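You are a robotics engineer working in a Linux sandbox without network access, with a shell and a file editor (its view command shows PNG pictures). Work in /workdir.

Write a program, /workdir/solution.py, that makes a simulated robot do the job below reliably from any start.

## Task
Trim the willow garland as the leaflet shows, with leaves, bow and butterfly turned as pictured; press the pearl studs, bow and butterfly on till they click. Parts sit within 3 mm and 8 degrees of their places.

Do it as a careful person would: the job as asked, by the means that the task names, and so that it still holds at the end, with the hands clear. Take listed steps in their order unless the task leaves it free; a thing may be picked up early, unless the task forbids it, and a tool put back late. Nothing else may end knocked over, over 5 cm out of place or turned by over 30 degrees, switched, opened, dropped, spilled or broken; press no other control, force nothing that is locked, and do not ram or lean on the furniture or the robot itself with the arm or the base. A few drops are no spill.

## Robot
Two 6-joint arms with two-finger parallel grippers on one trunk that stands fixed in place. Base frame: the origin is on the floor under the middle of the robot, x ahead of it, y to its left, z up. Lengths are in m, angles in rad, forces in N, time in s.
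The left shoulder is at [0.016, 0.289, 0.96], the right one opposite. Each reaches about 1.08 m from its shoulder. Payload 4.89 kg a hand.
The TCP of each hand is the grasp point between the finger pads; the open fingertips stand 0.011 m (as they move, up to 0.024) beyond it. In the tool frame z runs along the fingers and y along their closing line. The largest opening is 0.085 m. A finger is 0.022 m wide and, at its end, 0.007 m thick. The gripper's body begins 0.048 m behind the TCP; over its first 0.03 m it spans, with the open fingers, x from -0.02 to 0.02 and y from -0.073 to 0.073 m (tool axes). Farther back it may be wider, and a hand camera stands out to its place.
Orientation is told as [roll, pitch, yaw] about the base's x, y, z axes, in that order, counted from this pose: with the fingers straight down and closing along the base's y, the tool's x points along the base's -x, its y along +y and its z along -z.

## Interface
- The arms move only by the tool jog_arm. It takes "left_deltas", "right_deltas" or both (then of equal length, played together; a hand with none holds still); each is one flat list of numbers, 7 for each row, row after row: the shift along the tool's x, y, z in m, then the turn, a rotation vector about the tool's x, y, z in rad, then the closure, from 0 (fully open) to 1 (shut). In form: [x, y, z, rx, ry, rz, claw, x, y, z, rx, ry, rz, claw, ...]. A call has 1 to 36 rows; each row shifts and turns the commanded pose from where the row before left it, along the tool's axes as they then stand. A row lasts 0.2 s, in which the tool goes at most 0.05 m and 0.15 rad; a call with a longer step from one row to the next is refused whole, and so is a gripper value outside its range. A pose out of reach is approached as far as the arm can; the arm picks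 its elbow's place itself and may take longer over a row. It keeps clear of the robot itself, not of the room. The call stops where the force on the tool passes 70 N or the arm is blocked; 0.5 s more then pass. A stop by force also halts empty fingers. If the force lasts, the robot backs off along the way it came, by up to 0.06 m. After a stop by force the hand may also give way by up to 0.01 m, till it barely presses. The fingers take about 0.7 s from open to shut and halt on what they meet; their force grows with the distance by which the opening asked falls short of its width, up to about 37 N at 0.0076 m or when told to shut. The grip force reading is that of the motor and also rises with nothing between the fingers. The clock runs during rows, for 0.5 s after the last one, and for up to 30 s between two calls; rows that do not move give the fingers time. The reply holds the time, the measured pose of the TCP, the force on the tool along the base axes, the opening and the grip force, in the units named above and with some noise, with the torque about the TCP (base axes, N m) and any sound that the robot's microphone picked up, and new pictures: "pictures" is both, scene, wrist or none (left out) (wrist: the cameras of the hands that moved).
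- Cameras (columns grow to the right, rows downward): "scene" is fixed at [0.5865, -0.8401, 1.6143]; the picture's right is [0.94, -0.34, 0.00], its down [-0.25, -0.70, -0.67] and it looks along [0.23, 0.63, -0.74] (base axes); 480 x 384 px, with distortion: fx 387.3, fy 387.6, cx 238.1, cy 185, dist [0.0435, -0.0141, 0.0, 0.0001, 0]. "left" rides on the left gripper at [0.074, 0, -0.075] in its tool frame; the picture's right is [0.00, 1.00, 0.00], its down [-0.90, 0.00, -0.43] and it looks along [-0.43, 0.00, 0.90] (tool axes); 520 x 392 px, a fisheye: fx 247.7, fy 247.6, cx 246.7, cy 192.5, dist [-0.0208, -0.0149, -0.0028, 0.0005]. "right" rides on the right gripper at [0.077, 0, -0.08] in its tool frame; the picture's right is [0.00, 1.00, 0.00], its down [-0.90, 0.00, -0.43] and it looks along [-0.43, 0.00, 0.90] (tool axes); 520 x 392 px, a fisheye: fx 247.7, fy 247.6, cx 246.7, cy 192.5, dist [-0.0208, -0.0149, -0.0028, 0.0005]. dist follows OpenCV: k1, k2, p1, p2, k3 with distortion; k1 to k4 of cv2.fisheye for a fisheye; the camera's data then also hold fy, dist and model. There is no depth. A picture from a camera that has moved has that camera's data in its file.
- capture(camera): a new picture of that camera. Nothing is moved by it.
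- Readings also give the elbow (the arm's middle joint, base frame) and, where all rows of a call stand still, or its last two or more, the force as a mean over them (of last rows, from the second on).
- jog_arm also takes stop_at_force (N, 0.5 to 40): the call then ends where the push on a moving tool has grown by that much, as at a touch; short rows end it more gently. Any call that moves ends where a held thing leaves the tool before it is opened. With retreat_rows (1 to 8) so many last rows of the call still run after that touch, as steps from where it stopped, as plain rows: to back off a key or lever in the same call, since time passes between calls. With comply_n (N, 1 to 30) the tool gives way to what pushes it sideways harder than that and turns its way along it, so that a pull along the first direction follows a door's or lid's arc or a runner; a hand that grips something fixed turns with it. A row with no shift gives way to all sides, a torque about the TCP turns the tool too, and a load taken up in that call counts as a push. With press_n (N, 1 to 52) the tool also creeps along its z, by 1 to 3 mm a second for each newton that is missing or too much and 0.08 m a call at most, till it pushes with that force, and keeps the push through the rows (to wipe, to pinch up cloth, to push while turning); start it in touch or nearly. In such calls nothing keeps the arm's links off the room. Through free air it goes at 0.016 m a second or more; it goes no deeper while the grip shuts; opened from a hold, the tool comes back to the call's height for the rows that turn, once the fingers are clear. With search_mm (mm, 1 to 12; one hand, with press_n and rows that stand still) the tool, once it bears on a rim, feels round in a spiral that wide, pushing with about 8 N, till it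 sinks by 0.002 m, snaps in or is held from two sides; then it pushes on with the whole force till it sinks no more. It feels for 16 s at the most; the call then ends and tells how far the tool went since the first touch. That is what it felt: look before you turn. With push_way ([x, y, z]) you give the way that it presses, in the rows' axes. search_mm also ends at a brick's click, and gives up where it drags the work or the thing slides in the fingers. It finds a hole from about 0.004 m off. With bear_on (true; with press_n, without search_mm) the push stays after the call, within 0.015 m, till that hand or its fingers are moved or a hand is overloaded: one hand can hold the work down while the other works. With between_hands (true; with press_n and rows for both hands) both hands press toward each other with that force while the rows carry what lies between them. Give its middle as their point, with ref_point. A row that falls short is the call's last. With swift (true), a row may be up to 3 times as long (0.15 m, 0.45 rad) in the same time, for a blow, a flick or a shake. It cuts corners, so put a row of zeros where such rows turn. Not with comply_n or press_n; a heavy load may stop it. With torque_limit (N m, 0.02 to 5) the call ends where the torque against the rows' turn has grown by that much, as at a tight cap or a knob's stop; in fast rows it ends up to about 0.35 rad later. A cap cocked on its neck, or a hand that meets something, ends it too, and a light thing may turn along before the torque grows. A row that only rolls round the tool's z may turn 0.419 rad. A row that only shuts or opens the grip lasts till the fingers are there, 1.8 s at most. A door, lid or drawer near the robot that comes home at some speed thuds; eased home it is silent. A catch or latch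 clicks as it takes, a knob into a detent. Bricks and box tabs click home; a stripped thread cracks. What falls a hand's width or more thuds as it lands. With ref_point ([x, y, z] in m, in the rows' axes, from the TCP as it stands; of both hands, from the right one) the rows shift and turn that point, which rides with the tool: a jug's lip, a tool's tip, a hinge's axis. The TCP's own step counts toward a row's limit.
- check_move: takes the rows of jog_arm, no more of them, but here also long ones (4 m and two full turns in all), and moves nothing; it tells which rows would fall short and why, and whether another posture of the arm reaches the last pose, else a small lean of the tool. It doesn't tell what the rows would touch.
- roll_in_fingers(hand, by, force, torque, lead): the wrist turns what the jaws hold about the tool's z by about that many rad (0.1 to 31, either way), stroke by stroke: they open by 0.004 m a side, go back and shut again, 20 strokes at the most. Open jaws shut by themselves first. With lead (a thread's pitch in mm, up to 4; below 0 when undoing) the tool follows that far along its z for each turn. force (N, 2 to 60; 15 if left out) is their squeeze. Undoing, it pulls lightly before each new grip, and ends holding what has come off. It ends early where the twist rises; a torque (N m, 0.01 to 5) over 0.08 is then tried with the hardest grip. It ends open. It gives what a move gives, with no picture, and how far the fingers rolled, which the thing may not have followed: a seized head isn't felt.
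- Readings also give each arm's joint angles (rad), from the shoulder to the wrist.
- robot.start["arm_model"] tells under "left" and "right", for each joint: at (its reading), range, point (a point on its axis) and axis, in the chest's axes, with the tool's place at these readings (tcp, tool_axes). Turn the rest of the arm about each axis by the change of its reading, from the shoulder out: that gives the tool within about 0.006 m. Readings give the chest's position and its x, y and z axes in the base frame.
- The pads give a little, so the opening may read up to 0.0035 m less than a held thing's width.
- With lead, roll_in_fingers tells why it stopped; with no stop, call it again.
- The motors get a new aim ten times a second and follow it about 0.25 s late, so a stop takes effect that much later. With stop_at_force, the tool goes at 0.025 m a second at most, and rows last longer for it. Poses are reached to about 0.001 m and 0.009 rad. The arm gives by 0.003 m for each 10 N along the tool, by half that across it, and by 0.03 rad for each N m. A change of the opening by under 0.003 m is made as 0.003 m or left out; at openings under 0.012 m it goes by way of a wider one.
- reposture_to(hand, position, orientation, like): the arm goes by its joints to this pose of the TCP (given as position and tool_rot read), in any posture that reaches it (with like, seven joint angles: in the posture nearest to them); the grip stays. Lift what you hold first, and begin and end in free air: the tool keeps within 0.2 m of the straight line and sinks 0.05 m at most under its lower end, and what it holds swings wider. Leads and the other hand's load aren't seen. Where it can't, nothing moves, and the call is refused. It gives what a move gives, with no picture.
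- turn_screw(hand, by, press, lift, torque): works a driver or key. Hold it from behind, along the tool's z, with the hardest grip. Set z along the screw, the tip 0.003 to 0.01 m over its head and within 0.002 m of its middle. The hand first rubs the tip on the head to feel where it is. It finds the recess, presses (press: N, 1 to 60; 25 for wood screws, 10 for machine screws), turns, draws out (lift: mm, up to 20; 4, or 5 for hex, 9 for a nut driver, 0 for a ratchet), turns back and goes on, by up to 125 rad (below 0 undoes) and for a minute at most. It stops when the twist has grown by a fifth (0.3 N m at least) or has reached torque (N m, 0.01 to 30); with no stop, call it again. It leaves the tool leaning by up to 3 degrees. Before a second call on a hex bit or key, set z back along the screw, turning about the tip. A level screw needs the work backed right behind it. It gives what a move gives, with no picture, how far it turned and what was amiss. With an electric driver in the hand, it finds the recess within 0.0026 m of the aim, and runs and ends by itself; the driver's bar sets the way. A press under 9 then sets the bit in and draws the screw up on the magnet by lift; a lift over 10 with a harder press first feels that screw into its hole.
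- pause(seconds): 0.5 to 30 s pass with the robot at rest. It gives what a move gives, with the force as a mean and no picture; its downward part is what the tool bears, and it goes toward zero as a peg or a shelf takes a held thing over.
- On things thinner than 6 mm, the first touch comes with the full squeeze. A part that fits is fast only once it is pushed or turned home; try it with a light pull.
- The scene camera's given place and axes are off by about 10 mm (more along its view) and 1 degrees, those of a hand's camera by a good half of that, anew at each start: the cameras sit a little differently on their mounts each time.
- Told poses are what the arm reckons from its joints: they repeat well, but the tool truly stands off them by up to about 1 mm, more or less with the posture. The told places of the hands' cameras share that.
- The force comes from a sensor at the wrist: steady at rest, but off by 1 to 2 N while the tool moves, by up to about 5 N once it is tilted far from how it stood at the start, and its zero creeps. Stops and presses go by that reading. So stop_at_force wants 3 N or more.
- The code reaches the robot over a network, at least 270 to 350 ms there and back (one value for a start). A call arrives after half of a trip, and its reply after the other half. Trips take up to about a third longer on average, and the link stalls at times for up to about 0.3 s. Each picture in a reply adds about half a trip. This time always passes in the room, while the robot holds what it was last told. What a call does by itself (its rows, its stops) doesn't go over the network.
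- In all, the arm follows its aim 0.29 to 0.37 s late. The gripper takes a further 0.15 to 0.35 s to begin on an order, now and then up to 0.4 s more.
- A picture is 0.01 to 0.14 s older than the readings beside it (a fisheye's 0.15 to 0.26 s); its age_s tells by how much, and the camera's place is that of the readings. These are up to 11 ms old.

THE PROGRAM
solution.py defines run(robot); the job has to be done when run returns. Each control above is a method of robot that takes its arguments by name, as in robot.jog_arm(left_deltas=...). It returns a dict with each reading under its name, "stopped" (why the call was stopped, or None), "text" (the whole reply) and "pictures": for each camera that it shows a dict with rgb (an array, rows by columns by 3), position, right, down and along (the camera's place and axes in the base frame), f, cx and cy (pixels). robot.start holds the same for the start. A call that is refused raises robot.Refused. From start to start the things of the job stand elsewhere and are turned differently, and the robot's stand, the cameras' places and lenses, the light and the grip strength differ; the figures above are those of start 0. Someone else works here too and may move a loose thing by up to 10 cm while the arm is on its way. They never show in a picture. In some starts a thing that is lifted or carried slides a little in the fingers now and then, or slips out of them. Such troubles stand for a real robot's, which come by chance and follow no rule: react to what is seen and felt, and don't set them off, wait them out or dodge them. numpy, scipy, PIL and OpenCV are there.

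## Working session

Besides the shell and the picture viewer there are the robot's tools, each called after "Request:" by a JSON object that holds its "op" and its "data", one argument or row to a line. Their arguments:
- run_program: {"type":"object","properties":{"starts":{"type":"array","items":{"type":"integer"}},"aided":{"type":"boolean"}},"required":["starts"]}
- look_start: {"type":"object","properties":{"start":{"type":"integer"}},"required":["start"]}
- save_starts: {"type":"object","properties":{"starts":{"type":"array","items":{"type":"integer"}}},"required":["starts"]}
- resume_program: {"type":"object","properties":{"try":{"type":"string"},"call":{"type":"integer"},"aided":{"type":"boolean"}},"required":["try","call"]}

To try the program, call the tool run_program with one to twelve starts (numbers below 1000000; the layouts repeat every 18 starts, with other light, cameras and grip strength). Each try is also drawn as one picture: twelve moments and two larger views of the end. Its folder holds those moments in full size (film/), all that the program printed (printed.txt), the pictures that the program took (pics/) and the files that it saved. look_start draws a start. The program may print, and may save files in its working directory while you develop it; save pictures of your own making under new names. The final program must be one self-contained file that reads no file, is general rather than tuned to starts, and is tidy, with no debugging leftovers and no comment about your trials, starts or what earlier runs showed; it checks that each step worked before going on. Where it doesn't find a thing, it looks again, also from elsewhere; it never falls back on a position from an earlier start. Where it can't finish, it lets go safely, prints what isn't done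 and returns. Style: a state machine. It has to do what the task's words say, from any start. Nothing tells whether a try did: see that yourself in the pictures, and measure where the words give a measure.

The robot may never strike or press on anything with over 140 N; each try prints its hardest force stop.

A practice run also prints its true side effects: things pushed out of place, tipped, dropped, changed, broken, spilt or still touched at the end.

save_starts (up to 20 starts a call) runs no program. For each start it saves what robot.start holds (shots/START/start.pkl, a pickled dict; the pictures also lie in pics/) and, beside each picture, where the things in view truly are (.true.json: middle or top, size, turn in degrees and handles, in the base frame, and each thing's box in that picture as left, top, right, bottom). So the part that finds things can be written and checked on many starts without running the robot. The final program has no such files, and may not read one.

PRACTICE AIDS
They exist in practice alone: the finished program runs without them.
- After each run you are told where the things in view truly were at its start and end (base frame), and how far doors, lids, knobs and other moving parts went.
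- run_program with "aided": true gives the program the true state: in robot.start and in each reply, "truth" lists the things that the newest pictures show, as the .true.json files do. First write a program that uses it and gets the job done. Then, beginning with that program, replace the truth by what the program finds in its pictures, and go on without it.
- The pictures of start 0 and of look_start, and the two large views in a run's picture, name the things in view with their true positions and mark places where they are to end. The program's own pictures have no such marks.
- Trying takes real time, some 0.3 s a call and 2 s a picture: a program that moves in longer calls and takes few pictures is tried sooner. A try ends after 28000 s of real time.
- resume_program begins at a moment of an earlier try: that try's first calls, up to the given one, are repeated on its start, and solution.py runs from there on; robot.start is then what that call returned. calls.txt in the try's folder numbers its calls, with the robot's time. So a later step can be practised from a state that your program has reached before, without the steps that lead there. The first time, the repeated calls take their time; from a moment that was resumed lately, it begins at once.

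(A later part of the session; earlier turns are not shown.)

```bash
cd /workdir; cat src/g_job.py
```

```text
# ---------------------------------------------------------------- the job

# Camera places (x, y) from which the ring is sought.
RING_LOOKOUTS = ((0.72, 0.08), (0.64, 0.0), (0.78, 0.2), (0.6, 0.25), (0.8, -0.05), (0.5, 0.1))
# Views round the ring that calibrate a camera: yaw, tilt, distance, and angle off the camera's axis.
CALIBRATION_VIEWS = ((0, 0.3, 0.23, 0), (1.3, 0.3, 0.23, 0), (2.3, -0.2, 0.21, -0.1), (0, -0.15, 0.21, -0.05),
                     (-2.3, -0.2, 0.21, -0.1), (-1.3, 0.2, 0.22, -0.05))
# Rounds of camera places from which parts are sought: ahead of the ring, beside it, over the table, and tilt.
SURVEYS = ([(-0.15, y, 0.29, 0.0) for y in (0.04, 0.24, 0.44)] + [(0.0, y, 0.29, 0.15) for y in (0.44, 0.24, 0.04)],
           [(-0.19, y, 0.24, 0.1) for y in (-0.02, 0.12, 0.26, 0.4, 0.54)]
           + [(-0.05, y, 0.24, 0.0) for y in (0.54, 0.4, 0.26, 0.12, -0.02)]
           + [(0.07, y, 0.27, 0.2) for y in (0.05, 0.2, 0.35, 0.5)])
# Camera places from which one part is sought: ahead of where it was, beside it, and over the table.
SEARCH_VIEWS = ((-0.06, -0.08, 0.25), (-0.13, 0.0, 0.26), (-0.06, 0.08, 0.25), (0.0, 0.0, 0.24))
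NEEDED = collections.Counter(kind for parts in STEPS for kind in parts.values())
SHOULDER = 0.0213              # where the pegs get thicker, over their discs
EMPTY = 2 * MM                 # the opening under which shut fingers have nothing in them
MOST_SETBACKS = 12             # in a row, with no part put on


class Job:
    """The state machine: each state is a method that does one thing and returns the next state."""

    def __init__(self, robot):
        self.refusal = robot.Refused
        self.arms = [Arm(robot, "right"), Arm(robot, "left")]
        self.arm = self.arms[1]
        self.garland, self.parts = Garland(), []
        self.planner = Planner(self.arms, self.garland, self.parts)
        self.seat_heights = {}
        self.rest_height = max(arm.tool.p[2] for arm in self.arms)
        self.task = self.held = self.width = self.trouble = None
        self.setbacks = self.surveys = 0
        self.thumbed = set()

    def step(self, state):
        """Runs a state, and deals with a move that is halted or refused in it."""
        try:
            return state()
        except (Halted, self.refusal) as reason:
            if state in (self.give_up, self.finish):
                return self.report
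            if self.held and (not self.holding() or self.threaded()):
                return self.lost
            return self.setback(f"the arm could not go on ({reason})", self.back_off, 4)

    def run(self):
        state = self.find_ring
        while state:
            state = self.step(state)

    # ------------------------------------------------------------ helpers

    @property
    def travel_height(self):
        return self.garland.table + TRAVEL_HEIGHT if self.garland.pose else self.rest_height

    def go(self, pose):
        self.arm.move(*self.arm.route(pose, self.travel_height))

    def look_from(self, pose):
        return self.arm.look(*self.arm.route(pose, self.travel_height))

    def rise(self):
        self.arm.move(self.arm.aim.at_height(max(self.travel_height, self.arm.aim.p[2])))

    def park(self):
        self.go(Pose(np.r_[PARKING * [1, self.arm.side], self.rest_height], attitude(0)))

    def use(self, arm):
        """Makes an arm the working one, with the other out of its way."""
        if arm is not self.arm:
            self.park()
            self.arm = arm
        if arm in self.seat_heights:
            self.garland.pose = self.garland.pose.at_height(self.seat_heights[arm])

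    def setback(self, trouble, state, weight=1):
        """Notes what went wrong and goes on with a state, unless that has happened too often."""
        print("Setback:", trouble)
        self.trouble = trouble
        self.setbacks += weight
        return state if self.setbacks <= MOST_SETBACKS else self.give_up

    def wanted(self):
        """The first unfinished step, and the parts that it still wants by seat."""
        for step, parts in enumerate(STEPS):
            wanted = {seat: kind for seat, kind in parts.items() if kind not in self.garland.stacks[seat]}
            if wanted:
                return step, wanted
        return None, {}

    def missing(self):
        """How many parts of each kind are neither on the ring nor known on the table."""
        return NEEDED - collections.Counter([*itertools.chain(*self.garland.stacks), *(part.sort for part in self.parts)])

    def enlist(self, found):
        """Adds to the known parts, keeping of each kind the likeliest, as many as are needed."""
        fresh = [part for part in found if not any(part.matches(known, 12 * MM) for known in self.parts)]
        ranked = sorted(self.parts + fresh, key=lambda part: -part.likeness)
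        self.parts.clear()
        for part in ranked:
            if self.missing()[part.sort]:
                self.parts.append(part)
        self.planner.table_points += [part.pose.p for part in fresh if part.likeness > 0.8 and not part.views]

    def goal(self):
        """Where the task's part is to be."""
        task = self.task
        if task.seat is None:
            return task.place
        return self.garland.place_on(task.seat) @ Pose.flat([0, 0, 0], math.radians(task.spin))

    def on_peg(self, height):
        """A height over the disc of the task's seat, counted from the goal instead."""
        return self.garland.pose.p[2] + height - self.goal().p[2]

    def peg_tip(self):
        return self.on_peg(seat_model(self.task.seat, ()).height)

    def threaded(self):
        """Whether the held part may be on its peg, so that raising it would lift the ring."""
        return (self.task.seat is not None and self.height() < self.peg_tip()
                and length(((self.arm.tool @ self.held).p - self.goal().p)[:2]) < 10 * MM)

    def tool_for(self, above):
        """The tool's pose that has the held part so far above its goal."""
        return self.goal().shifted(UP * above) @ self.held.inverse()

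    def height(self):
        """How far the held part is above its goal."""
        return (self.arm.tool @ self.held).p[2] - self.goal().p[2]

    def holding(self):
        return abs(self.arm.opening - self.width) < 2.5 * MM

    def let_go(self):
        self.arm.grip(self.task.hold.width * MM + 9 * MM)
        self.held = None

    def measure_held(self, view):
        """Measures the part in the fingers, then hides it in the view; tells whether it was seen."""
        kind, tool = self.task.part.kind, self.arm.tool
        part = in_hand(view, kind, tool, tool @ self.held)
        if part.likeness > 0.5:
            self.held = tool.inverse() @ part.pose
        view.hide([(tool @ self.held).place(kind.model.hull)], 4)
        return part.likeness > 0.5

    # ------------------------------------------------------------ states: looking

    def find_ring(self):
        for arm in self.arms:
            self.use(arm)
            for x, y in RING_LOOKOUTS:
                view = self.look_from(arm.camera_at([x, y * arm.side, self.rest_height + 0.04]))
                self.garland.pose = self.garland.discover(view)
                if self.garland.pose:
                    return self.calibrate
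        self.trouble = "the ring was not found"
        return self.give_up

    def calibrate(self):
        """Finds how the working arm's camera truly sits, from views all round the ring."""
        arm, middle = self.arm, self.garland.pose.p
        bearing = arm.posture(Pose(middle, attitude(0)))[0]
        views = [self.look_from(arm.aimed_at(middle, bearing + yaw, tilt, distance + 0.01 * self.setbacks, aside))
                 for yaw, tilt, distance, aside in CALIBRATION_VIEWS]
        found = calibrated(self.garland, views)
        if found is None:
            self.garland.pose = next(filter(None, map(self.garland.discover, views[::-1])), self.garland.pose)
            return self.setback("the views of the ring disagree", self.calibrate)
        arm.mount, self.garland.pose = found
        self.seat_heights[arm] = self.garland.pose.p[2]
        self.planner.table_points += [seat_on(self.garland.pose, seat).p for seat in range(8)]
        self.scan(SURVEYS[0], KINDS)
        waiting = [other for other in self.arms if other not in self.seat_heights]
        if waiting:
            self.use(waiting[0])
        return self.calibrate if waiting else self.choose

    def scan(self, places, kinds):
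        """Looks for upright parts of some kinds on the working arm's side of the table; returns the views."""
        arm, ring = self.arm, self.garland.pose
        arm.asked = FULLY_OPEN
        views = [self.look_from(arm.camera_at(ring.place([x, y * arm.side, z - SEAT_HEIGHT]), ring.yaw, tilt))
                 for x, y, z, tilt in places]
        self.planner.table_views += views
        self.enlist(confirmed([parts_in(view, kinds, self.garland) for view in views]))
        return views

    def seek_out(self, views, kind):
        """Enlists the missing parts of a kind that some views show, however they lie."""
        found = sought(views, kind, self.garland, self.parts, self.missing()[kind])
        self.enlist(found)
        return found

    def survey(self):
        """Looks the whole table over again for what is missing."""
        self.surveys += 1
        for arm in sorted(self.arms, key=lambda arm: arm is not self.arm):
            if self.missing():
                self.use(arm)
                views = self.scan(SURVEYS[self.surveys % len(SURVEYS)], [] if self.task else list(self.missing()))
                for kind in self.missing():
                    self.seek_out(views, kind)
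        return self.choose

    def search_near(self):
        """Looks for the task's part round where it was last known."""
        arm, part = self.arm, self.task.part
        if part in self.parts:
            self.parts.remove(part)
        arm.asked = FULLY_OPEN
        middle = np.r_[part.pose.p[:2], self.garland.table]
        bearing = arm.posture(Pose(middle, attitude(0)))[0]
        views = [self.look_from(arm.camera_at(middle + turn(UP * bearing) @ offset, bearing, 0.1))
                 for offset in SEARCH_VIEWS]
        self.planner.table_views += views
        self.garland.follow(max(views, key=lambda view: len(self.garland.in_sight(view, self.garland.pose))))
        for found in self.seek_out(views, part.sort):
            found.shifted = part.shifted and not found.views
        return self.survey if self.missing()[part.sort] else self.choose

    def choose(self):
        step, wanted = self.wanted()
        if not wanted:
            return self.finish
        if self.missing() and not self.surveys:
            return self.survey
        task = self.planner.next_task(step, wanted, self.arm)
        if task is None:
            self.parts[:] = [part for part in self.parts if part.sort not in wanted.values()]
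            names = " or ".join(dict.fromkeys(kind.name for kind in wanted.values()))
            return self.setback(f"no {names} was found within reach", self.survey, 4)
        self.task, self.width = task, task.hold.width * MM
        self.use(task.arm)
        self.arm.clicked = False
        return self.judge if task.seat is not None and task.part.views else self.approach

    # ------------------------------------------------------------ states: taking a part

    def approach(self):
        """Goes over the part and measures it."""
        task, part = self.task, self.task.part
        self.arm.asked = min(task.hold.width * MM + SPARE_OPENING, FULLY_OPEN)
        view = self.look_from((part.pose @ task.grasp).at_height(self.travel_height))
        if part.views:
            found = measured([view], part.kind, part.pose)
            found = found if found.likeness > 0.45 else None
        else:
            found = recognised(view, part.kind, part.pose, 15 * MM, part.kind.like_enough - 0.05)
        if found is None:
            return self.setback(f"the {part.kind.name} is not where it was", self.search_near)
        moved = length(part.pose.twist_to(found.pose) * [1, 1, 1, 0, 0, 0.03]) > 7 * MM
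        part.pose = found.pose
        return self.setback(f"the {part.kind.name} has moved", self.choose) if moved else self.descend

    def descend(self):
        """Brings the open fingers down round the part, and checks that it stands between them."""
        arm, part = self.arm, self.task.part
        above, pose = arm.view, part.pose @ self.task.grasp
        before = pose.shifted(0.024 * part.pose.R[:, 2])
        arm.move(arm.within_reach(before.at_height(max(before.p[2], arm.aim.p[2] - 0.02))), before)
        if arm.feel(pose, 4 * MM, 5.0) or arm.tool.p[2] - pose.p[2] < 2.5 * MM:
            found = measured([above, arm.look()], part.kind, part.pose)
            if (found.likeness > 0.3 or not part.kind.shows_in_shade) and found.matches(part, 3 * MM):
                part.pose = found.pose
                return self.close
        return self.missed("did not come down round")

    def missed(self, how):
        self.planner.misses.append(self.task.part.pose @ self.task.grasp)
        self.rise()
        return self.setback(f"the fingers {how} the {self.task.part.kind.name}", self.search_near, 2)

    def close(self):
        arm, task = self.arm, self.task
        pose = task.part.pose @ task.grasp
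        if length((pose.p - arm.tool.p)[:2]) > 1.5 * MM or pose.p[2] < arm.tool.p[2] - 1.2 * MM:
            arm.move(pose.shifted(UP * 3 * MM), pose, step=3 * MM)
        arm.grip(0.0)
        if not self.holding():
            arm.grip(task.hold.width * MM + SPARE_OPENING)
            return self.missed("did not close on")
        held = arm.tool.inverse() @ task.part.pose
        self.held = Pose(held.p * [1, 0, 1], held.R)
        return self.set_down if task.seat is None else self.carry

    def lost(self):
        """The part has left the pads: it has fallen, or it is caught somewhere in the hand."""
        part, threaded, caught = self.task.part, self.threaded(), self.arm.opening > EMPTY
        if caught and not threaded:
            self.held, self.width = self.task.grasp.inverse(), self.arm.opening
            return self.setback(f"the {part.kind.name} has shifted off the pads", self.put_back)
        part.pose, self.held = self.arm.tool @ self.held, None
        if caught:
            self.let_go()
        self.rise()
        return self.setback(f"the {part.kind.name} slipped out",
                            self.thumb if threaded and part.kind.snaps else self.search_near)

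    def back_off(self):
        """Withdraws the arm from where it was halted."""
        if self.task:
            self.planner.misses.append(self.tool_for(0.0) if self.held else self.task.part.pose @ self.task.grasp)
        self.park()
        if len(self.seat_heights) < len(self.arms):
            return self.find_ring
        return self.put_back if self.held else self.choose

    def put_back(self):
        """Takes the held part back to where it was."""
        self.task.seat, self.task.place = None, self.task.part.pose
        if not self.arm.reaches(self.tool_for(0.03)):
            self.held = self.task.grasp.inverse()
        return self.set_down

    def set_down(self):
        """Puts the held part in its place on the table."""
        part = self.task.part
        self.go(self.tool_for(15 * MM))
        if self.holding():
            self.arm.feel(self.tool_for(-1.5 * MM))
        if not self.holding():
            return self.lost
        part.pose, part.shifted = self.goal(), True
        self.let_go()
        self.rise()
        if part.views:
            return self.setback(f"the {part.kind.name} had to be set straight", self.search_near)
        return self.search_near if self.setbacks else self.choose

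    # ------------------------------------------------------------ states: putting it on

    def lookout(self):
        """The pose near the seat from which the camera sees the ring best, past the held part."""
        arm, above = self.arm, self.tool_for(0.0).at_height(self.travel_height)
        frame, body = turn(UP * (self.goal().yaw + math.radians(self.task.yaw))), self.held.place(self.task.part.kind.model.hull)

        def worth(pose):
            seats = self.garland.in_sight(arm.outlook(pose, [body]), self.garland.pose)
            return min(len(seats), 5) + 1.5 * (self.task.seat in seats) - 15 * length(pose.p - above.p)

        poses = [above.shifted(frame @ [ahead, aside, 0]) for ahead in (0, 0.03, 0.06, -0.04, -0.08)
                 for aside in (0, 0.04, -0.04)]
        inside = [pose for pose in poses if length((pose.p - self.garland.pose.p)[:2]) < RING_RADIUS + 0.04]
        return max(filter(arm.reaches, inside), key=worth, default=above)

    def carry(self):
        """Brings the part over the ring and measures both."""
        view = self.look_from(self.lookout())
        if not self.holding():
            return self.lost
        seen = self.measure_held(view)
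        if not self.garland.follow(view, self.task.seat):
            return self.setback("the ring is not where it was", self.refind_ring)
        slide = self.task.grasp @ self.held
        if not seen or slide.lean > 0.2 or length(slide.p) > 8 * MM or not self.arm.reaches(self.tool_for(0.03)):
            return self.setback(f"the {self.task.part.kind.name} sits badly in the fingers", self.put_back)
        return self.thread

    def refind_ring(self):
        arm, ring = self.arm, self.garland.pose
        for yaw in (0.0, 0.8, -0.8):
            view = self.look_from(arm.aimed_at(ring.p, ring.yaw + yaw, 0.0, 0.28, -0.4))
            if self.held:
                view.hide([(arm.tool @ self.held).place(self.task.part.kind.model.hull)], 4)
            self.garland.pose = (self.garland.discover(view) or ring).at_height(ring.p[2])
            if self.garland.follow(view):
                break
        return self.carry if self.held else self.choose

    def thread(self):
        """Lowers the part over its peg, feeling for the hole where it bears on the peg's tip or shoulder."""
        arm, kind, tip = self.arm, self.task.part.kind, self.peg_tip()
        past = (tip if kind.snaps else self.on_peg(SHOULDER)) - 3 * MM
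        self.go(self.tool_for(tip + 12 * MM))
        if self.holding():
            arm.settle(self.tool_for(tip + 4 * MM))
            arm.feel(self.tool_for(3.5 * MM if kind.snaps else -0.5 * MM))
        pushes = 0
        while self.holding() and self.height() > past and pushes < 5:
            arm.press(8, **{"search_mm": 4} if pushes % 2 else {})
            pushes += 1
        if not self.holding():
            return self.lost
        if self.height() > tip - 2 * MM:
            self.rise()
            return self.setback(f"the {kind.name} did not go over its peg", self.carry)
        return self.straighten if pushes > 1 and kind.pointed else self.seat

    def straighten(self):
        """Turns the part on its peg, since it may have rolled in the fingers."""
        arm = self.arm
        for _ in range(2):
            self.measure_held(arm.look())
            part = arm.tool @ self.held
            error = wrap(self.goal().yaw - part.yaw)
            if abs(error) < 0.035 or arm.clicked:
                break
            straight = Pose(part.p, turn(UP * error) @ part.R) @ self.held.inverse()
            arm.move(straight.shifted(UP * 2.5 * MM), straight, step=2.5 * MM)
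        return self.seat

    def seat(self):
        """Presses the part till it clicks, if it is one that does, and lets go."""
        arm, kind = self.arm, self.task.part.kind
        for force in (5, 16, 25, 32) if kind.snaps else ():
            if self.holding() and not arm.clicked:
                arm.press(force)
        self.let_go()
        return self.thumb if kind.snaps and not arm.clicked else self.verify

    def thumb(self):
        """Presses on the part's top with the shut fingertips; hard only on one that is there to be snapped on."""
        arm, task, kind = self.arm, self.task, self.task.part.kind
        top = self.goal().shifted(UP * kind.model.height) @ grasp(SHUT_TIPS, task.yaw, task.tilt)
        self.rise()
        arm.grip(0.0)
        self.go(top.shifted(UP * (self.peg_tip() + 5 * MM)))
        arm.press(5)
        if arm.tool.p[2] > top.p[2] - 2 * MM:
            self.thumbed.add((task.seat, kind))
            for force in (25, 40) if kind.snaps else ():
                if not arm.clicked:
                    arm.press(force)
        self.rise()
        arm.grip(task.hold.width * MM + SPARE_OPENING)
        return self.verify

    def verify(self):
        """Checks from above that the part is on its seat."""
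        arm, task, part = self.arm, self.task, self.task.part
        view = arm.look(arm.aim.at_height(self.travel_height))
        self.garland.follow(view, without=task.seat)
        part.pose = self.goal()
        found = recognised(view, part.kind, part.pose, 4 * MM, 0.5)
        if found and found.matches(part, 3 * MM):
            part.pose = found.pose
        elif not arm.clicked:
            return self.setback(f"the {part.kind.name} was not seen on its seat", self.search_near)
        return self.judge

    def judge(self):
        """Decides what a part that is on its peg still needs."""
        task, kind = self.task, self.task.part.kind
        off = self.goal().twist_to(task.part.pose)
        if kind.pointed and abs(off[5]) > math.radians(4 if self.setbacks < 4 else 7):
            return self.setback(f"the {kind.name} is turned wrongly", self.align)
        if (off[2] > 3 * MM or kind.snaps) and not self.arm.clicked and (task.seat, kind) not in self.thumbed:
            return self.setback(f"the {kind.name} is not home", self.thumb)
        self.garland.stacks[task.seat] += (kind,)
        self.parts.remove(task.part)
        self.setbacks = 0
        return self.choose

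    def align(self):
        """Takes hold of the part on its peg again and turns it."""
        arm, task = self.arm, self.task
        pose = task.part.pose @ task.grasp
        arm.asked = task.hold.width * MM + SPARE_OPENING
        self.go(pose.shifted(UP * 0.024))
        if arm.feel(pose, 4 * MM, 5.0) or arm.tool.p[2] - pose.p[2] < 2.5 * MM:
            arm.grip(0.0)
            if self.holding():
                arm.move(Pose(task.part.pose.p, self.goal().R) @ task.grasp, torque_limit=0.3)
            self.let_go()
        return self.verify

    # ------------------------------------------------------------ states: ending

    def give_up(self):
        """Lets go of what is held: on its peg if it is there, or else on the table."""
        print("Giving up:", self.trouble)
        if self.held and not self.threaded():
            self.put_back()
            self.go(self.tool_for(15 * MM))
            self.arm.feel(self.tool_for(-1.5 * MM))
        if self.held:
            self.let_go()
        return self.finish

    def finish(self):
        self.park()
        return self.report

    def report(self):
        undone = [f"{kind.name} on seat {seat}" for parts in STEPS for seat, kind in parts.items()
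                  if kind not in self.garland.stacks[seat]]
        print("Not done: " + ", ".join(undone) if undone else "The garland is trimmed.")


def run(robot):
    Job(robot).run()
```

```bash
cd /workdir; cat dev/hook.py; echo ------; cat dev/lib.py; echo ------; cat dev/ed.py; echo -----; cat dev/t32.py; echo -----; cat dev/tr.py dev/st.py dev/sh.py dev/t23.py dev/build.sh dev/par.sh dev/t17.py; ls runs | tail -30
```

```text
import pickle, time, traceback
LOG = open("trace.txt", "w", buffering=1)
def say(*a): print(*a, file=LOG)
def mm(v): return "(" + ",".join("%.1f" % (1000 * x) for x in v) + ")"
def dumpP(p): return None if p is None else (p.p, p.R)
SHOTS, CALLS = [], [0]
_play, _look = Arm.play, Arm.look
def play(self, rows, **o):
    CALLS[0] += 1
    try: r = _play(self, rows, **o)
    except Halted as e:
        say("     #%d HALT" % CALLS[0], str(e)[:200], "z%.1f w%.1f" % (1000 * (self.tool.p[2] - 0.74), 1000 * self.opening), mm(self.tool.p[:2]), *re.findall(r"heard:.*", self.reply["text"])); raise
    t = self.reply["text"]
    heard = re.findall(r"heard:.*", t)
    if self.reply["stopped"] or heard or "press_n" in o or "stop_at_force" in o:
        j = JOB; h = "h%.1f %s" % (1000 * j.height(), mm((self.tool @ j.held).p[:2] - j.goal().p[:2])) if j.held else "z%.1f" % (1000 * (self.tool.p[2] - j.garland.table))
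        say("     #%d" % CALLS[0], {k: v for k, v in o.items() if k != "push_way"}, h, "w%.1f" % (1000 * self.opening), "F", np.round(self.reply[self.name + "_ft_force"]).tolist(), re.sub(r"stopped in row \d+ \(\w+ hand\): |; the commanded.*", "", self.reply["stopped"] or "").replace("the force on the tool changed by as much as was asked", "touch").replace("it sank and bears again, or is held from two sides", "sank")[:130], *heard)
    return r
def look(self, *g):
    v = _look(self, *g); j = JOB; t = j.task
    SHOTS.append(dict(state=STATE, hand=self.name, pic=self.reply["pictures"].get(self.name), tool=dumpP(self.tool), mount=dumpP(self.mount), gains=self.gains, opening=self.opening, t=self.reply["time"],
                      ring=dumpP(j.garland.pose), stacks=[[KINDS.index(k) for k in s] for s in j.garland.stacks], held=dumpP(j.held),
                      task=t and dict(kind=(KINDS+FALLEN).index(t.part.kind), pose=dumpP(t.part.pose), seat=t.seat, yaw=t.yaw, tilt=t.tilt, spin=t.spin)))
    return v
Arm.play, Arm.look = play, look
_measured, _follow = measured, Garland.follow
def measured(views, kind, pose, *a):
    p = _measured(views, kind, pose, *a)
    if STATE in ("approach", "descend", "verify"):
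        say("     s%d fit %.2f" % (len(SHOTS) - 1, p.likeness), mm((p.pose.p - pose.p)[:2]), "%.1fdeg" % math.degrees(wrap(p.pose.yaw - pose.yaw)))
    return p
def follow(self, view, *a, **k):
    old = self.pose; r = _follow(self, view, *a, **k)
    say("     s%d ring" % (len(SHOTS) - 1), r, len(self.in_sight(view, self.pose)), mm((self.pose.p - old.p)[:2]), "%.1fdeg" % math.degrees(wrap(self.pose.yaw - old.yaw)))
    return r
Garland.follow = follow
_in_hand = in_hand
def in_hand(view, kind, tool, P):
    Q = _in_hand(view, kind, tool, P); y = tool.R[:, 1]; x = np.cross(y, UP); t = P.twist_to(Q.pose)
    say("     s%d hand %.2f x%.1f z%.1f p%.1f y%.1f" % (len(SHOTS) - 1, Q.likeness, t[:3] @ x * 1e3, t[2] * 1e3, math.degrees(t[3:] @ y), math.degrees(t[5])))
    return Q
_sought = sought
def sought(views, kind, g, *a):
    t0 = time.process_time(); F = _sought(views, kind, g, *a)
    say("     s%d-%d sought" % (len(SHOTS) - len(views), len(SHOTS) - 1), *['[%s %.2f %s z%.0f lean%.0f yaw%.0f]' % (p.kind.name, p.likeness, mm(p.pose.p[:2]), 1000 * (p.pose.p[2] - g.table), math.degrees(p.pose.lean), math.degrees(p.pose.yaw)) for p in F], "%.0fs" % (time.process_time() - t0))
    return F
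_setback = Job.setback
def setback(self, trouble, *a):
    say("  !! " + trouble[:100]); return _setback(self, trouble, *a)
Job.setback = setback
def run(robot):
    global JOB, STATE
    JOB = j = Job(robot); state = j.find_ring
    try:
        while state:
            STATE = state.__name__; t = j.task
            if STATE == "approach":
                say("== %.0fs" % max(a.reply.get("time", 0) for a in j.arms), t.arm.name, t.part.kind.name, mm(t.part.pose.p[:2]), "seat", t.seat, "yaw", t.yaw, "tilt", t.tilt, "spin", t.spin, "to %s yaw%.0f lean%.0f" % (mm(t.place.p[:2]), math.degrees(t.place.yaw), math.degrees(t.place.lean)) if t.place else "", "cost %.1f" % t.cost)
            else: say("  " + STATE)
            state = SCENARIO(j, state) if "SCENARIO" in globals() else j.step(state)
            if STATE == "calibrate": say("   ", mm(j.garland.pose.p), mm(j.arm.mount.p), [(p.kind.name[:4], round(p.likeness, 2)) for p in j.parts if p.likeness < 0.8], {k.name: n for k, n in j.missing().items()})
    except Exception:
        say(traceback.format_exc()); print(traceback.format_exc()[-400:])
    say("end %.0fs" % j.arm.reply["time"]); pickle.dump(SHOTS, open("shots.pkl", "wb"))
------
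import sys,pickle,json,time,glob,os
sys.path.insert(0,"/workdir/dev")
for _f in sorted(glob.glob('/workdir/src/*.py')): exec(compile(open(_f).read(),_f,'exec'))
np.set_printoptions(precision=3,suppress=True,linewidth=170)
_L={}
def lens_of(p):
    k=(p['f'],p['cx'],p['cy'])
    if k not in _L: _L[k]=Lens(p)
    return _L[k]
def loadpic(path):
    p=json.load(open(path[:-4]+'.json')); p['rgb']=cv2.imread(path)[:,:,::-1].copy(); return p
def mkview(p,mount=None):
    if isinstance(p,str): p=loadpic(p)
    return View(p,lens_of(p),mount)
def tile(ims,cols,size=None):
    if size: ims=[cv2.resize(i,None,fx=size/max(i.shape[:2]),fy=size/max(i.shape[:2]),interpolation=cv2.INTER_CUBIC) for i in ims]
    H=max(i.shape[0] for i in ims); W=max(i.shape[1] for i in ims)
    ims=[np.pad(i,((0,H-i.shape[0]),(0,W-i.shape[1]),(0,0))) for i in ims]
    while len(ims)%cols: ims.append(np.zeros_like(ims[0]))
    return np.vstack([np.hstack(ims[i:i+cols]) for i in range(0,len(ims),cols)])
def u8(im): return np.clip(im,0,255).astype(np.uint8)
def save(name,im): cv2.imwrite('/workdir/v/'+name+'.png',u8(im)[:,:,::-1])
def triple(p): return [u8(p.rgb),u8(p.drawn),u8(128+2*(p.rgb-p.drawn)*p.seen[...,None])]
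def mount0(hand):
    x=pickle.load(open(f'/workdir/dev/mount0_{hand}.pkl','rb')); return Pose(x[:3],turn(x[3:6]))
def rect(v,pose,half=0.05,res=0.000125,grid=True):
    a=np.arange(-half,half,res); X,Y=np.meshgrid(a,-a)
    uv=v.project(pose.place(np.dstack([X,Y,0*X]))).astype(np.float32)
    im=u8(cv2.remap(v.rgb,uv[...,0],uv[...,1],cv2.INTER_CUBIC))
    if grid:
        for g in np.arange(-4,5)*0.01:
            k=int(round((g+half)/res))
            if 0<=k<len(a): im[k,::4]=255*(g==0); im[::4,k]=255*(g==0)
    return im
def loadrun(d,cal=None):
    out=[]; L=pickle.load(open(d+'/log.pkl','rb')); n=int(d.split('start')[1])
    class R: start=pickle.load(open(f'/workdir/shots/{n}/start.pkl','rb'))
    A={h:Arm(R,h) for h in ('left','right')}
    G={h:white_balance([e for e in L if e['hand']==h and e['tag']=='ring'][0]['pic']['rgb']) for h in A}
    for e in L:
        h=e['hand']; v=View(e['pic'],A[h].lens,Pose(*cal[n,h][:2]) if cal else None,G[h]); v.tool=v.told@A[h].bracket.inverse()
        v.hide([v.tool.place(b) for b in hand_blocks(0.085)],2 if cal else 0); v.tag=e['tag']; v.hand=h; out.append(v)
    return out
def truth(n): return json.load(open(f'/workdir/shots/{n%18}/pics/000_scene.true.json'))['things']
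def PP(x): return None if x is None else Pose(*x)
def shots(d):
    S=pickle.load(open(f'/workdir/runs/{d}/shots.pkl','rb'))
    for s in S:
        for k in ('tool','mount','ring','held'): s[k]=PP(s[k])
    return S
def sview(s,hide=True):
    v=View(s['pic'],lens_of(s['pic']),s['mount'],s['gains'])
    if hide: v.hide([s['tool'].place(b) for b in hand_blocks(s['opening'])],2)
    return v
def sgarland(s):
    g=Garland(); g.pose=s['ring']; g.stacks=[tuple(KINDS[k] for k in st) for st in s['stacks']]; return g
------
def sub(f,a,b,c=1):
    s=open(f).read(); assert a in s,(f,a); open(f,'w').write(s.replace(a,b) if c==0 else s.replace(a,b,c))
def cut(f,a,b,new):
    s=open(f).read(); i=s.index(a); j=s.index(b,i+1) if b else len(s); open(f,'w').write(s[:i]+new+s[j:])
-----
exec(open('/workdir/dev/lib.py').read())
O=pickle.load(open('dev/pearls.pkl','rb'))
def strength(self, pose, sig):
    normal = np.array(np.gradient(self.draw(pose)[0])) * self.seen
    size = np.hypot(*normal)
    slope = np.array(np.gradient(np.log(self.rgb + 25), axis=(0, 1)))
    across = np.linalg.norm(np.einsum("dvu,dvuc->vuc", normal, slope), axis=2)
    return float((size * np.tanh(across / (sig * size + 1e-6))).sum() / (size.sum() + 1e-6))
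res=[]
for o in O:
    s=o['s']; v=sview(s); P=s['tool']@s['held']; along=unit(np.cross(s['tool'].R[:,1],UP))
    pt=Patch(v,PEARL.model,P,0.0); pt=Patch(v,PEARL.model,P,3.0); pt.rgb=v.rgb[pt.window]; pt.softness=0.65
    xs=np.arange(-6,6.01,0.25); r=[]
    for sig in (0.1,0.25):
        sc=np.array([strength(pt,P.shifted(along*x*MM),sig) for x in xs]); k=sc.argmax()
        far=sc[np.abs(xs-xs[k])>1.6].max(); r+=[xs[k],sc[k],sc[k]-far]
    old=float(re.search(r'x(\S+)',o['blk'])[1]); res.append([old]+r)
    if abs(old-r[0])>0.8 or abs(old-r[3])>0.8 or r[2]<0.08: print(o['run'],o['i'],old,np.round(r,2))
res=np.array(res); ok=np.abs(res[:,0])<2
print(np.median(res[ok],axis=0),res[ok].std(axis=0),np.std(res[ok,0]-res[ok,1]),res.min(axis=0))
-----
import sys,re
for d in sys.argv[1:]:
    s=open(d+'/trace.txt').read()
    s=re.sub(r"\{'stop_at_force': [\d.]+\}","feel",s); s=re.sub(r"\{'press_n': (\d+), 'search_mm': \d+\}",r"SEARCH\1",s); s=re.sub(r"\{'press_n': (\d+)\}",r"press\1",s)
    s=re.sub(r"\.0([,\]])",r"\1",s); s=re.sub(r", ",",",s); s=s.replace('deg','°')
    s=re.sub(r"#\d+ ","",s); s=re.sub(r"w[\d.]+ F (\[.*?\]) *\n",r"\n",s)
    s=re.sub(r"\n +"," ",s)
    for a,b in (('descend','D'),('close','C'),('carry','K'),('thread','T'),('seat verify','V'),('verify','V'),(' choose',''),('ring True','R'),(' fit ',' '),('heard: ','')): s=s.replace(a,b)
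    print(s)
import sys,re,glob,collections
for d in sys.argv[1:]:
    s=open(d+'/trace.txt').read(); o=[]
    for blk in s.split('== ')[1:]:
        name=blk.split()[2][:4]; tags=[]
        for m in re.finditer(r"s(\d+) hand (\S+) x(\S+) z(\S+) p(\S+) y(\S+)",blk):
            i,l,x,z,p,y=map(float,m.groups())
            if abs(x)>1.8 or abs(p)>2 or abs(y)>2.5 or l<0.55: tags.append('s%d:%.2f x%.1f z%.1f p%.1f y%.1f'%(i,l,x,z,p,y))
        n=blk.count('search_mm')
        if n: tags.append('S%d'%n)
        if 'thumb' in blk: tags.append('THUMB')
        if 'straighten' in blk: tags.append('STR')
        if re.search(r"carry\n.*\n.*ring False",blk): tags.append('NORING')
        for m in re.finditer(r"ring True \d+ \((\S+),(\S+)\) (\S+)deg",blk):
            if max(abs(float(m.group(1))),abs(float(m.group(2))))>2.5: tags.append('R(%s,%s)'%m.groups()[:2])
        tags+=['!'+re.sub(r'the |pearl stud|leaf pair|lace frill|\w+ flower','',t)[:28] for t in re.findall(r"!! (.*)",blk)]
        if 'Traceback' in blk: tags.append('EXC')
        if tags: o.append(name+'['+' '.join(tags)+']')
    print(d.split('/')[-1],re.findall(r"end (\d+s)",s),open(d+'/printed.txt').read().strip().split('\n')[-1][:60],'|',' '.join(o)[:700])
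exec(open('/workdir/dev/lib.py').read())
ims=[]; S=None
for a in sys.argv[1:]:
    if 'start' in a: S=shots(a); continue
    im=u8(S[int(a)]['pic']['rgb'][...,:3]).copy(); cv2.putText(im,a,(5,25),0,0.8,(255,255,0),2); ims.append(im)
save('a',tile(ims,3 if len(ims)>4 else 2))
exec(open('/workdir/dev/lib.py').read())
def show(views,found,name='a'):
    ims=[]
    for p in found:
        for v in (p.views or views)[:4]:
            pt=Patch(v,p.kind.model,p.pose,6); sh=pt.draw(p.pose); k=220/max(sh.shape[1:])
            im=cv2.resize(u8(v.rgb[pt.window]),None,fx=k,fy=k,interpolation=cv2.INTER_CUBIC).copy()
            pt.softness=0.5; m=cv2.resize(1-pt.draw(p.pose)[0],None,fx=k,fy=k,interpolation=cv2.INTER_CUBIC)>0.5
            cv2.drawContours(im,cv2.findContours(m.astype(np.uint8),cv2.RETR_LIST,cv2.CHAIN_APPROX_NONE)[0],-1,(255,0,0),1); ims.append(im)
    if ims: save(name,tile(ims,6))
def desc(p,g): return '%s %.2f %s z%.1f lean%.0f yaw%.0f %s'%(p.kind.name,p.likeness,np.round(p.pose.p[:2]*1000,1),1000*(p.pose.p[2]-g.table),math.degrees(p.pose.lean),math.degrees(p.pose.yaw),'stray' if p.views else 'flat')
if __name__=='__main__':
    allf=[]; S=None
    for a in sys.argv[1:]:
        if 'start' in a: S=shots(a); continue
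        i,j=map(int,a.split('-')); V=[sview(s) for s in S[i:j+1]]; g=sgarland(S[j]); kind=(KINDS+FALLEN)[S[i]['task']['kind']]; kind=kind.upright or kind; t0=time.time()
        print(a,'hints',[np.round((p-[0,0,g.table])*1000).tolist() for p in hints(V,kind,g,list(g.things(g.stacks)))][:6])
        F=sought(V,kind,g,[],1)
        for p in F: print('  ',desc(p,g)); p.views=p.views or V
        allf+=F; print('   %.0fs'%(time.time()-t0))
    show(V,allf)
cd /workdir; if [ "$1" = final ]; then cat src/*.py > solution.py; else cat src/*.py dev/hook.py > solution.py; fi; python -m pyflakes solution.py 2>/dev/null | head; python -c "import solution"; rm -rf __pycache__
export OMP_NUM_THREADS=1; (python $1 1 2 3 4 5 6 > /tmp/a.txt 2>&1 &  python $1 7 8 9 12 13 15 > /tmp/b.txt 2>&1; wait); cat /tmp/a.txt /tmp/b.txt
exec(open('/workdir/dev/lib.py').read())
cal={**pickle.load(open('dev/cal_1.pkl','rb')),**pickle.load(open('dev/cal_7.pkl','rb'))}
for n in map(int,sys.argv[1:]):
    V=[v for v in loadrun(f'runs/007_start{n}',cal) if v.tag=='survey']; t0=time.time()
    g=Garland(); g.pose=Pose(*cal[n,'right'][2:])
    f=f'dev/parts_{n}.pkl'
    if not os.path.exists(f):
        P=confirmed([parts_in(v,KINDS,g) for v in V]); pickle.dump([(KINDS.index(p.kind),p.pose.p,p.pose.R,p.likeness) for p in P],open(f,'wb'))
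    P=[Part(KINDS[k],Pose(p,R),l) for k,p,R,l in pickle.load(open(f,'rb'))]
    need=collections.Counter(k for s in STEPS for k in s.values())
    print(n,'found',[sum(p.kind is k for p in P) for k in KINDS],'%.0fs'%(time.time()-t0)); t0=time.time()
    P=[p for k in KINDS for p in [q for q in P if q.kind is k][:need[k]]]
    class R: start=pickle.load(open(f'/workdir/shots/{n}/start.pkl','rb'))
    arms=[Arm(R,h) for h in ('right','left')]; pl=Planner(arms,g,P); pl.table_views=V
    pl.table_points=[p.pose.p for p in P]+[seat_on(g.pose,s).p for s in range(8)]; busy=arms[1]; o=[]
    for it in range(40):
        step=next((i for i in range(5) if any(len(g.stacks[s])<len(stacks_after(i)[s]) for s in range(8))),None)
        if step is None: break
        wanted={s:k for s,k in STEPS[step].items() if g.stacks[s]!=stacks_after(step)[s]}
        t=pl.next_task(step,wanted,busy)
        if t is None: o.append('STUCK %s'%{s:k.name for s,k in wanted.items()}); break
        busy=t.arm
        if t.seat is None:
            o.append('[%s %s t%d %.2f,%.2f>%.2f,%.2f]'%(t.arm.name[0],t.part.kind.name[:4],t.tilt,*t.part.pose.p[:2],*t.place.p[:2])); t.part.shifted=True; t.part.pose=t.place
        else:
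            o.append('%s%d%s'%(t.arm.name[0],t.seat,'t%d'%t.tilt if t.tilt else '')+('(%.1f)'%t.cost if t.cost>1.5 else '')); P.remove(t.part); g.stacks[t.seat]+=(t.part.kind,)
    print('  ',*o,'%.0fs'%(time.time()-t0))
010_start39
010_start40
010_start41
010_start42
010_start43
010_start44
010_start46
010_start47
010_start50
010_start52
011_start1
011_start3
011_start4
011_start5
011_start8
011_start9
012_start0
013_start0
014_start43
014_start56
014_start59
014_start62
014_start63
014_start65
014_start66
014_start67
014_start68
014_start69
014_start70
014_start71
```

```bash
cd /workdir; grep -n -B8 -A14 "HALT" runs/014_start56/trace.txt | cut -c1-210 | head -70; echo; grep -n "press_n" runs/014_start65/trace.txt | cut -c1-200 | head -40
```

```text
397-  thread
398-     #320 {'stop_at_force': 4.0} h7.5 (0.7,0.5) w15.5 F [2.0, 1.0, -1.0] touch
399-     #321 {'press_n': 8} h0.8 (0.5,-0.1) w15.5 F [0.0, 0.0, 9.0] 
400-  seat
401-     #322 {'press_n': 5} h0.8 (0.5,-0.0) w15.5 F [1.0, 0.0, 6.0] 
402-     #323 {'press_n': 16} h0.7 (0.6,-0.0) w15.5 F [-2.0, -1.0, 15.0] 
403-     #324 {'press_n': 25} h-2.1 (0.7,-0.0) w15.5 F [-5.0, -2.0, 24.0]  heard: snap
404-  verify
405:     #326 HALT the pose is out of reach z102.2 w25.5 (926.8,-43.1)
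406-  !! the arm could not go on (the pose is out of reach)
407-  back_off
408-  choose
409-== 888s right butterfly (992.2,-246.6) seat 0 yaw 20 tilt 14 spin 0  cost 1.4
410-  !! the butterfly is not where it was
411-  search_near
412-     s128 ring True 4 (-2.1,0.5) -0.0deg
413-     s125-128 sought 10s
414-  survey
415-     s129-134 sought 10s
416-     s135-140 sought 17s
417-  choose
418-  !! no butterfly was found within reach
419-  survey

105:     #108 {'press_n': 8} h21.4 (0.4,-0.7) w19.9 F [-2.0, -1.0, 7.0] 
106:     #109 {'press_n': 8, 'search_mm': 4} h0.1 (-1.0,-0.7) w19.9 F [0.0, -1.0, 1.0] sank
175:     #155 {'press_n': 8} h1.4 (0.5,-0.3) w47.3 F [0.0, -0.0, -0.0] 
236:     #198 {'press_n': 8} h8.5 (-0.2,-0.9) w14.9 F [-1.0, -1.0, 8.0] 
237:     #199 {'press_n': 8, 'search_mm': 4} h7.5 (-0.7,-0.7) w14.9 F [-0.0, -2.0, 10.0] 
238:     #200 {'press_n': 8} h7.5 (-0.7,-0.7) w14.9 F [-1.0, -3.0, 8.0] 
239:     #201 {'press_n': 8, 'search_mm': 4} h0.8 (-0.2,1.3) w14.9 F [-0.0, 0.0, 1.0] sank
241:     #202 {'press_n': 5} h0.6 (-0.1,1.3) w14.9 F [-0.0, -0.0, 5.0] 
242:     #203 {'press_n': 16} h-0.8 (-0.1,0.9) w14.9 F [-2.0, -2.0, 15.0]  heard: snap
259:     #215 {'press_n': 8} h8.3 (0.0,-0.1) w14.9 F [-2.0, -1.0, 8.0] 
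260:     #216 {'press_n': 8, 'search_mm': 4} h1.7 (-0.7,0.8) w14.9 F [0.0, -1.0, 1.0] sank
262:     #217 {'press_n': 5} h1.6 (-0.5,0.9) w14.9 F [-0.0, -0.0, 4.0] 
263:     #218 {'press_n': 16} h0.2 (-0.6,1.0) w14.9 F [-4.0, -1.0, 16.0]  heard: snap
280:     #230 {'press_n': 8} h8.8 (0.2,-0.6) w14.9 F [-1.0, -1.0, 7.0] 
281:     #231 {'press_n': 8, 'search_mm': 4} h1.6 (0.5,0.9) w14.9 F [-0.0, -0.0, 1.0] sank
283:     #232 {'press_n': 5} h1.5 (0.7,0.9) w14.9 F [-0.0, -1.0, 5.0] 
284:     #233 {'press_n': 16} h0.6 (0.7,0.7) w14.9 F [-4.0, -1.0, 15.0]  heard: snap
301:     #246 {'press_n': 8} h8.4 (0.6,-0.4) w14.9 F [-2.0, -0.0, 8.0] 
302:     #247 {'press_n': 8, 'search_mm': 4} h1.6 (0.3,2.3) w14.9 F [0.0, -1.0, 1.0] sank
304:     #248 {'press_n': 5} h1.5 (0.3,2.4) w14.9 F [-0.0, -1.0, 4.0] 
305:     #249 {'press_n': 16} h0.2 (0.2,2.7) w14.9 F [-4.0, 1.0, 16.0]  heard: snap
323:     #261 {'press_n': 5} h2.1 (0.2,0.3) w14.4 F [-0.0, -1.0, 4.0] 
324:     #262 {'press_n': 16} h1.0 (-0.4,0.3) w14.4 F [-4.0, 1.0, 14.0]  heard: snap
341:     #274 {'press_n': 8} h8.3 (-0.5,-0.2) w14.9 F [-1.0, -0.0, 8.0] 
342:     #275 {'press_n': 8, 'search_mm': 4} h1.8 (0.1,-0.6) w14.9 F [-0.0, -2.0, 2.0] sank
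344:     #276 {'press_n': 5} h1.7 (0.2,-0.7) w14.9 F [-1.0, -2.0, 4.0] 
345:     #277 {'press_n': 16} h0.2 (0.2,-0.3) w14.9 F [-6.0, -0.0, 15.0]  heard: snap
362:     #289 {'press_n': 8} h0.7 (0.3,0.0) w19.6 F [-1.0, -0.0, 9.0] 
364:     #290 {'press_n': 5} h0.7 (0.3,-0.1) w19.6 F [1.0, -1.0, 5.0] 
365:     #291 {'press_n': 16} h0.5 (0.4,-0.2) w19.6 F [0.0, -2.0, 16.0] 
366:     #292 {'press_n': 25} h-1.0 (0.7,-0.1) w19.6 F [-3.0, 2.0, 24.0]  heard: snap
392:     #314 {'press_n': 8} h8.1 (0.3,-0.1) w15.6 F [-2.0, -2.0, 7.0] 
393:     #315 {'press_n': 8, 'search_mm': 4} h1.2 (0.1,0.9) w15.6 F [0.0, -1.0, 1.0] sank
397:     #317 {'press_n': 5} h1.4 (0.2,0.7) w15.6 F [-0.0, -1.0, 4.0] 
398:     #318 {'press_n': 16} h1.2 (0.4,0.7) w15.6 F [-5.0, -3.0, 16.0] 
399:     #319 {'press_n': 25} h-1.7 (0.7,0.6) w15.6 F [-7.0, -4.0, 24.0]  heard: snap
```

```bash
cd /workdir; cat runs/014_start56/calls.txt | sed -n 1,12p | cut -c1-300; ls runs/014_start56; grep -c . runs/014_start56/calls.txt
```

```text
1 3.0 s jog_arm
2 6.5 s jog_arm
3 9.4 s jog_arm
4 13.2 s jog_arm
5 17.3 s jog_arm
6 22.6 s jog_arm
7 27.9 s jog_arm
8 31.9 s jog_arm
9 38.4 s jog_arm
10 41.1 s jog_arm
11 43.8 s jog_arm
12 46.5 s jog_arm
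calls.txt
film
film.png
pics
printed.txt
shots.pkl
solution.py
trace.txt
375
```

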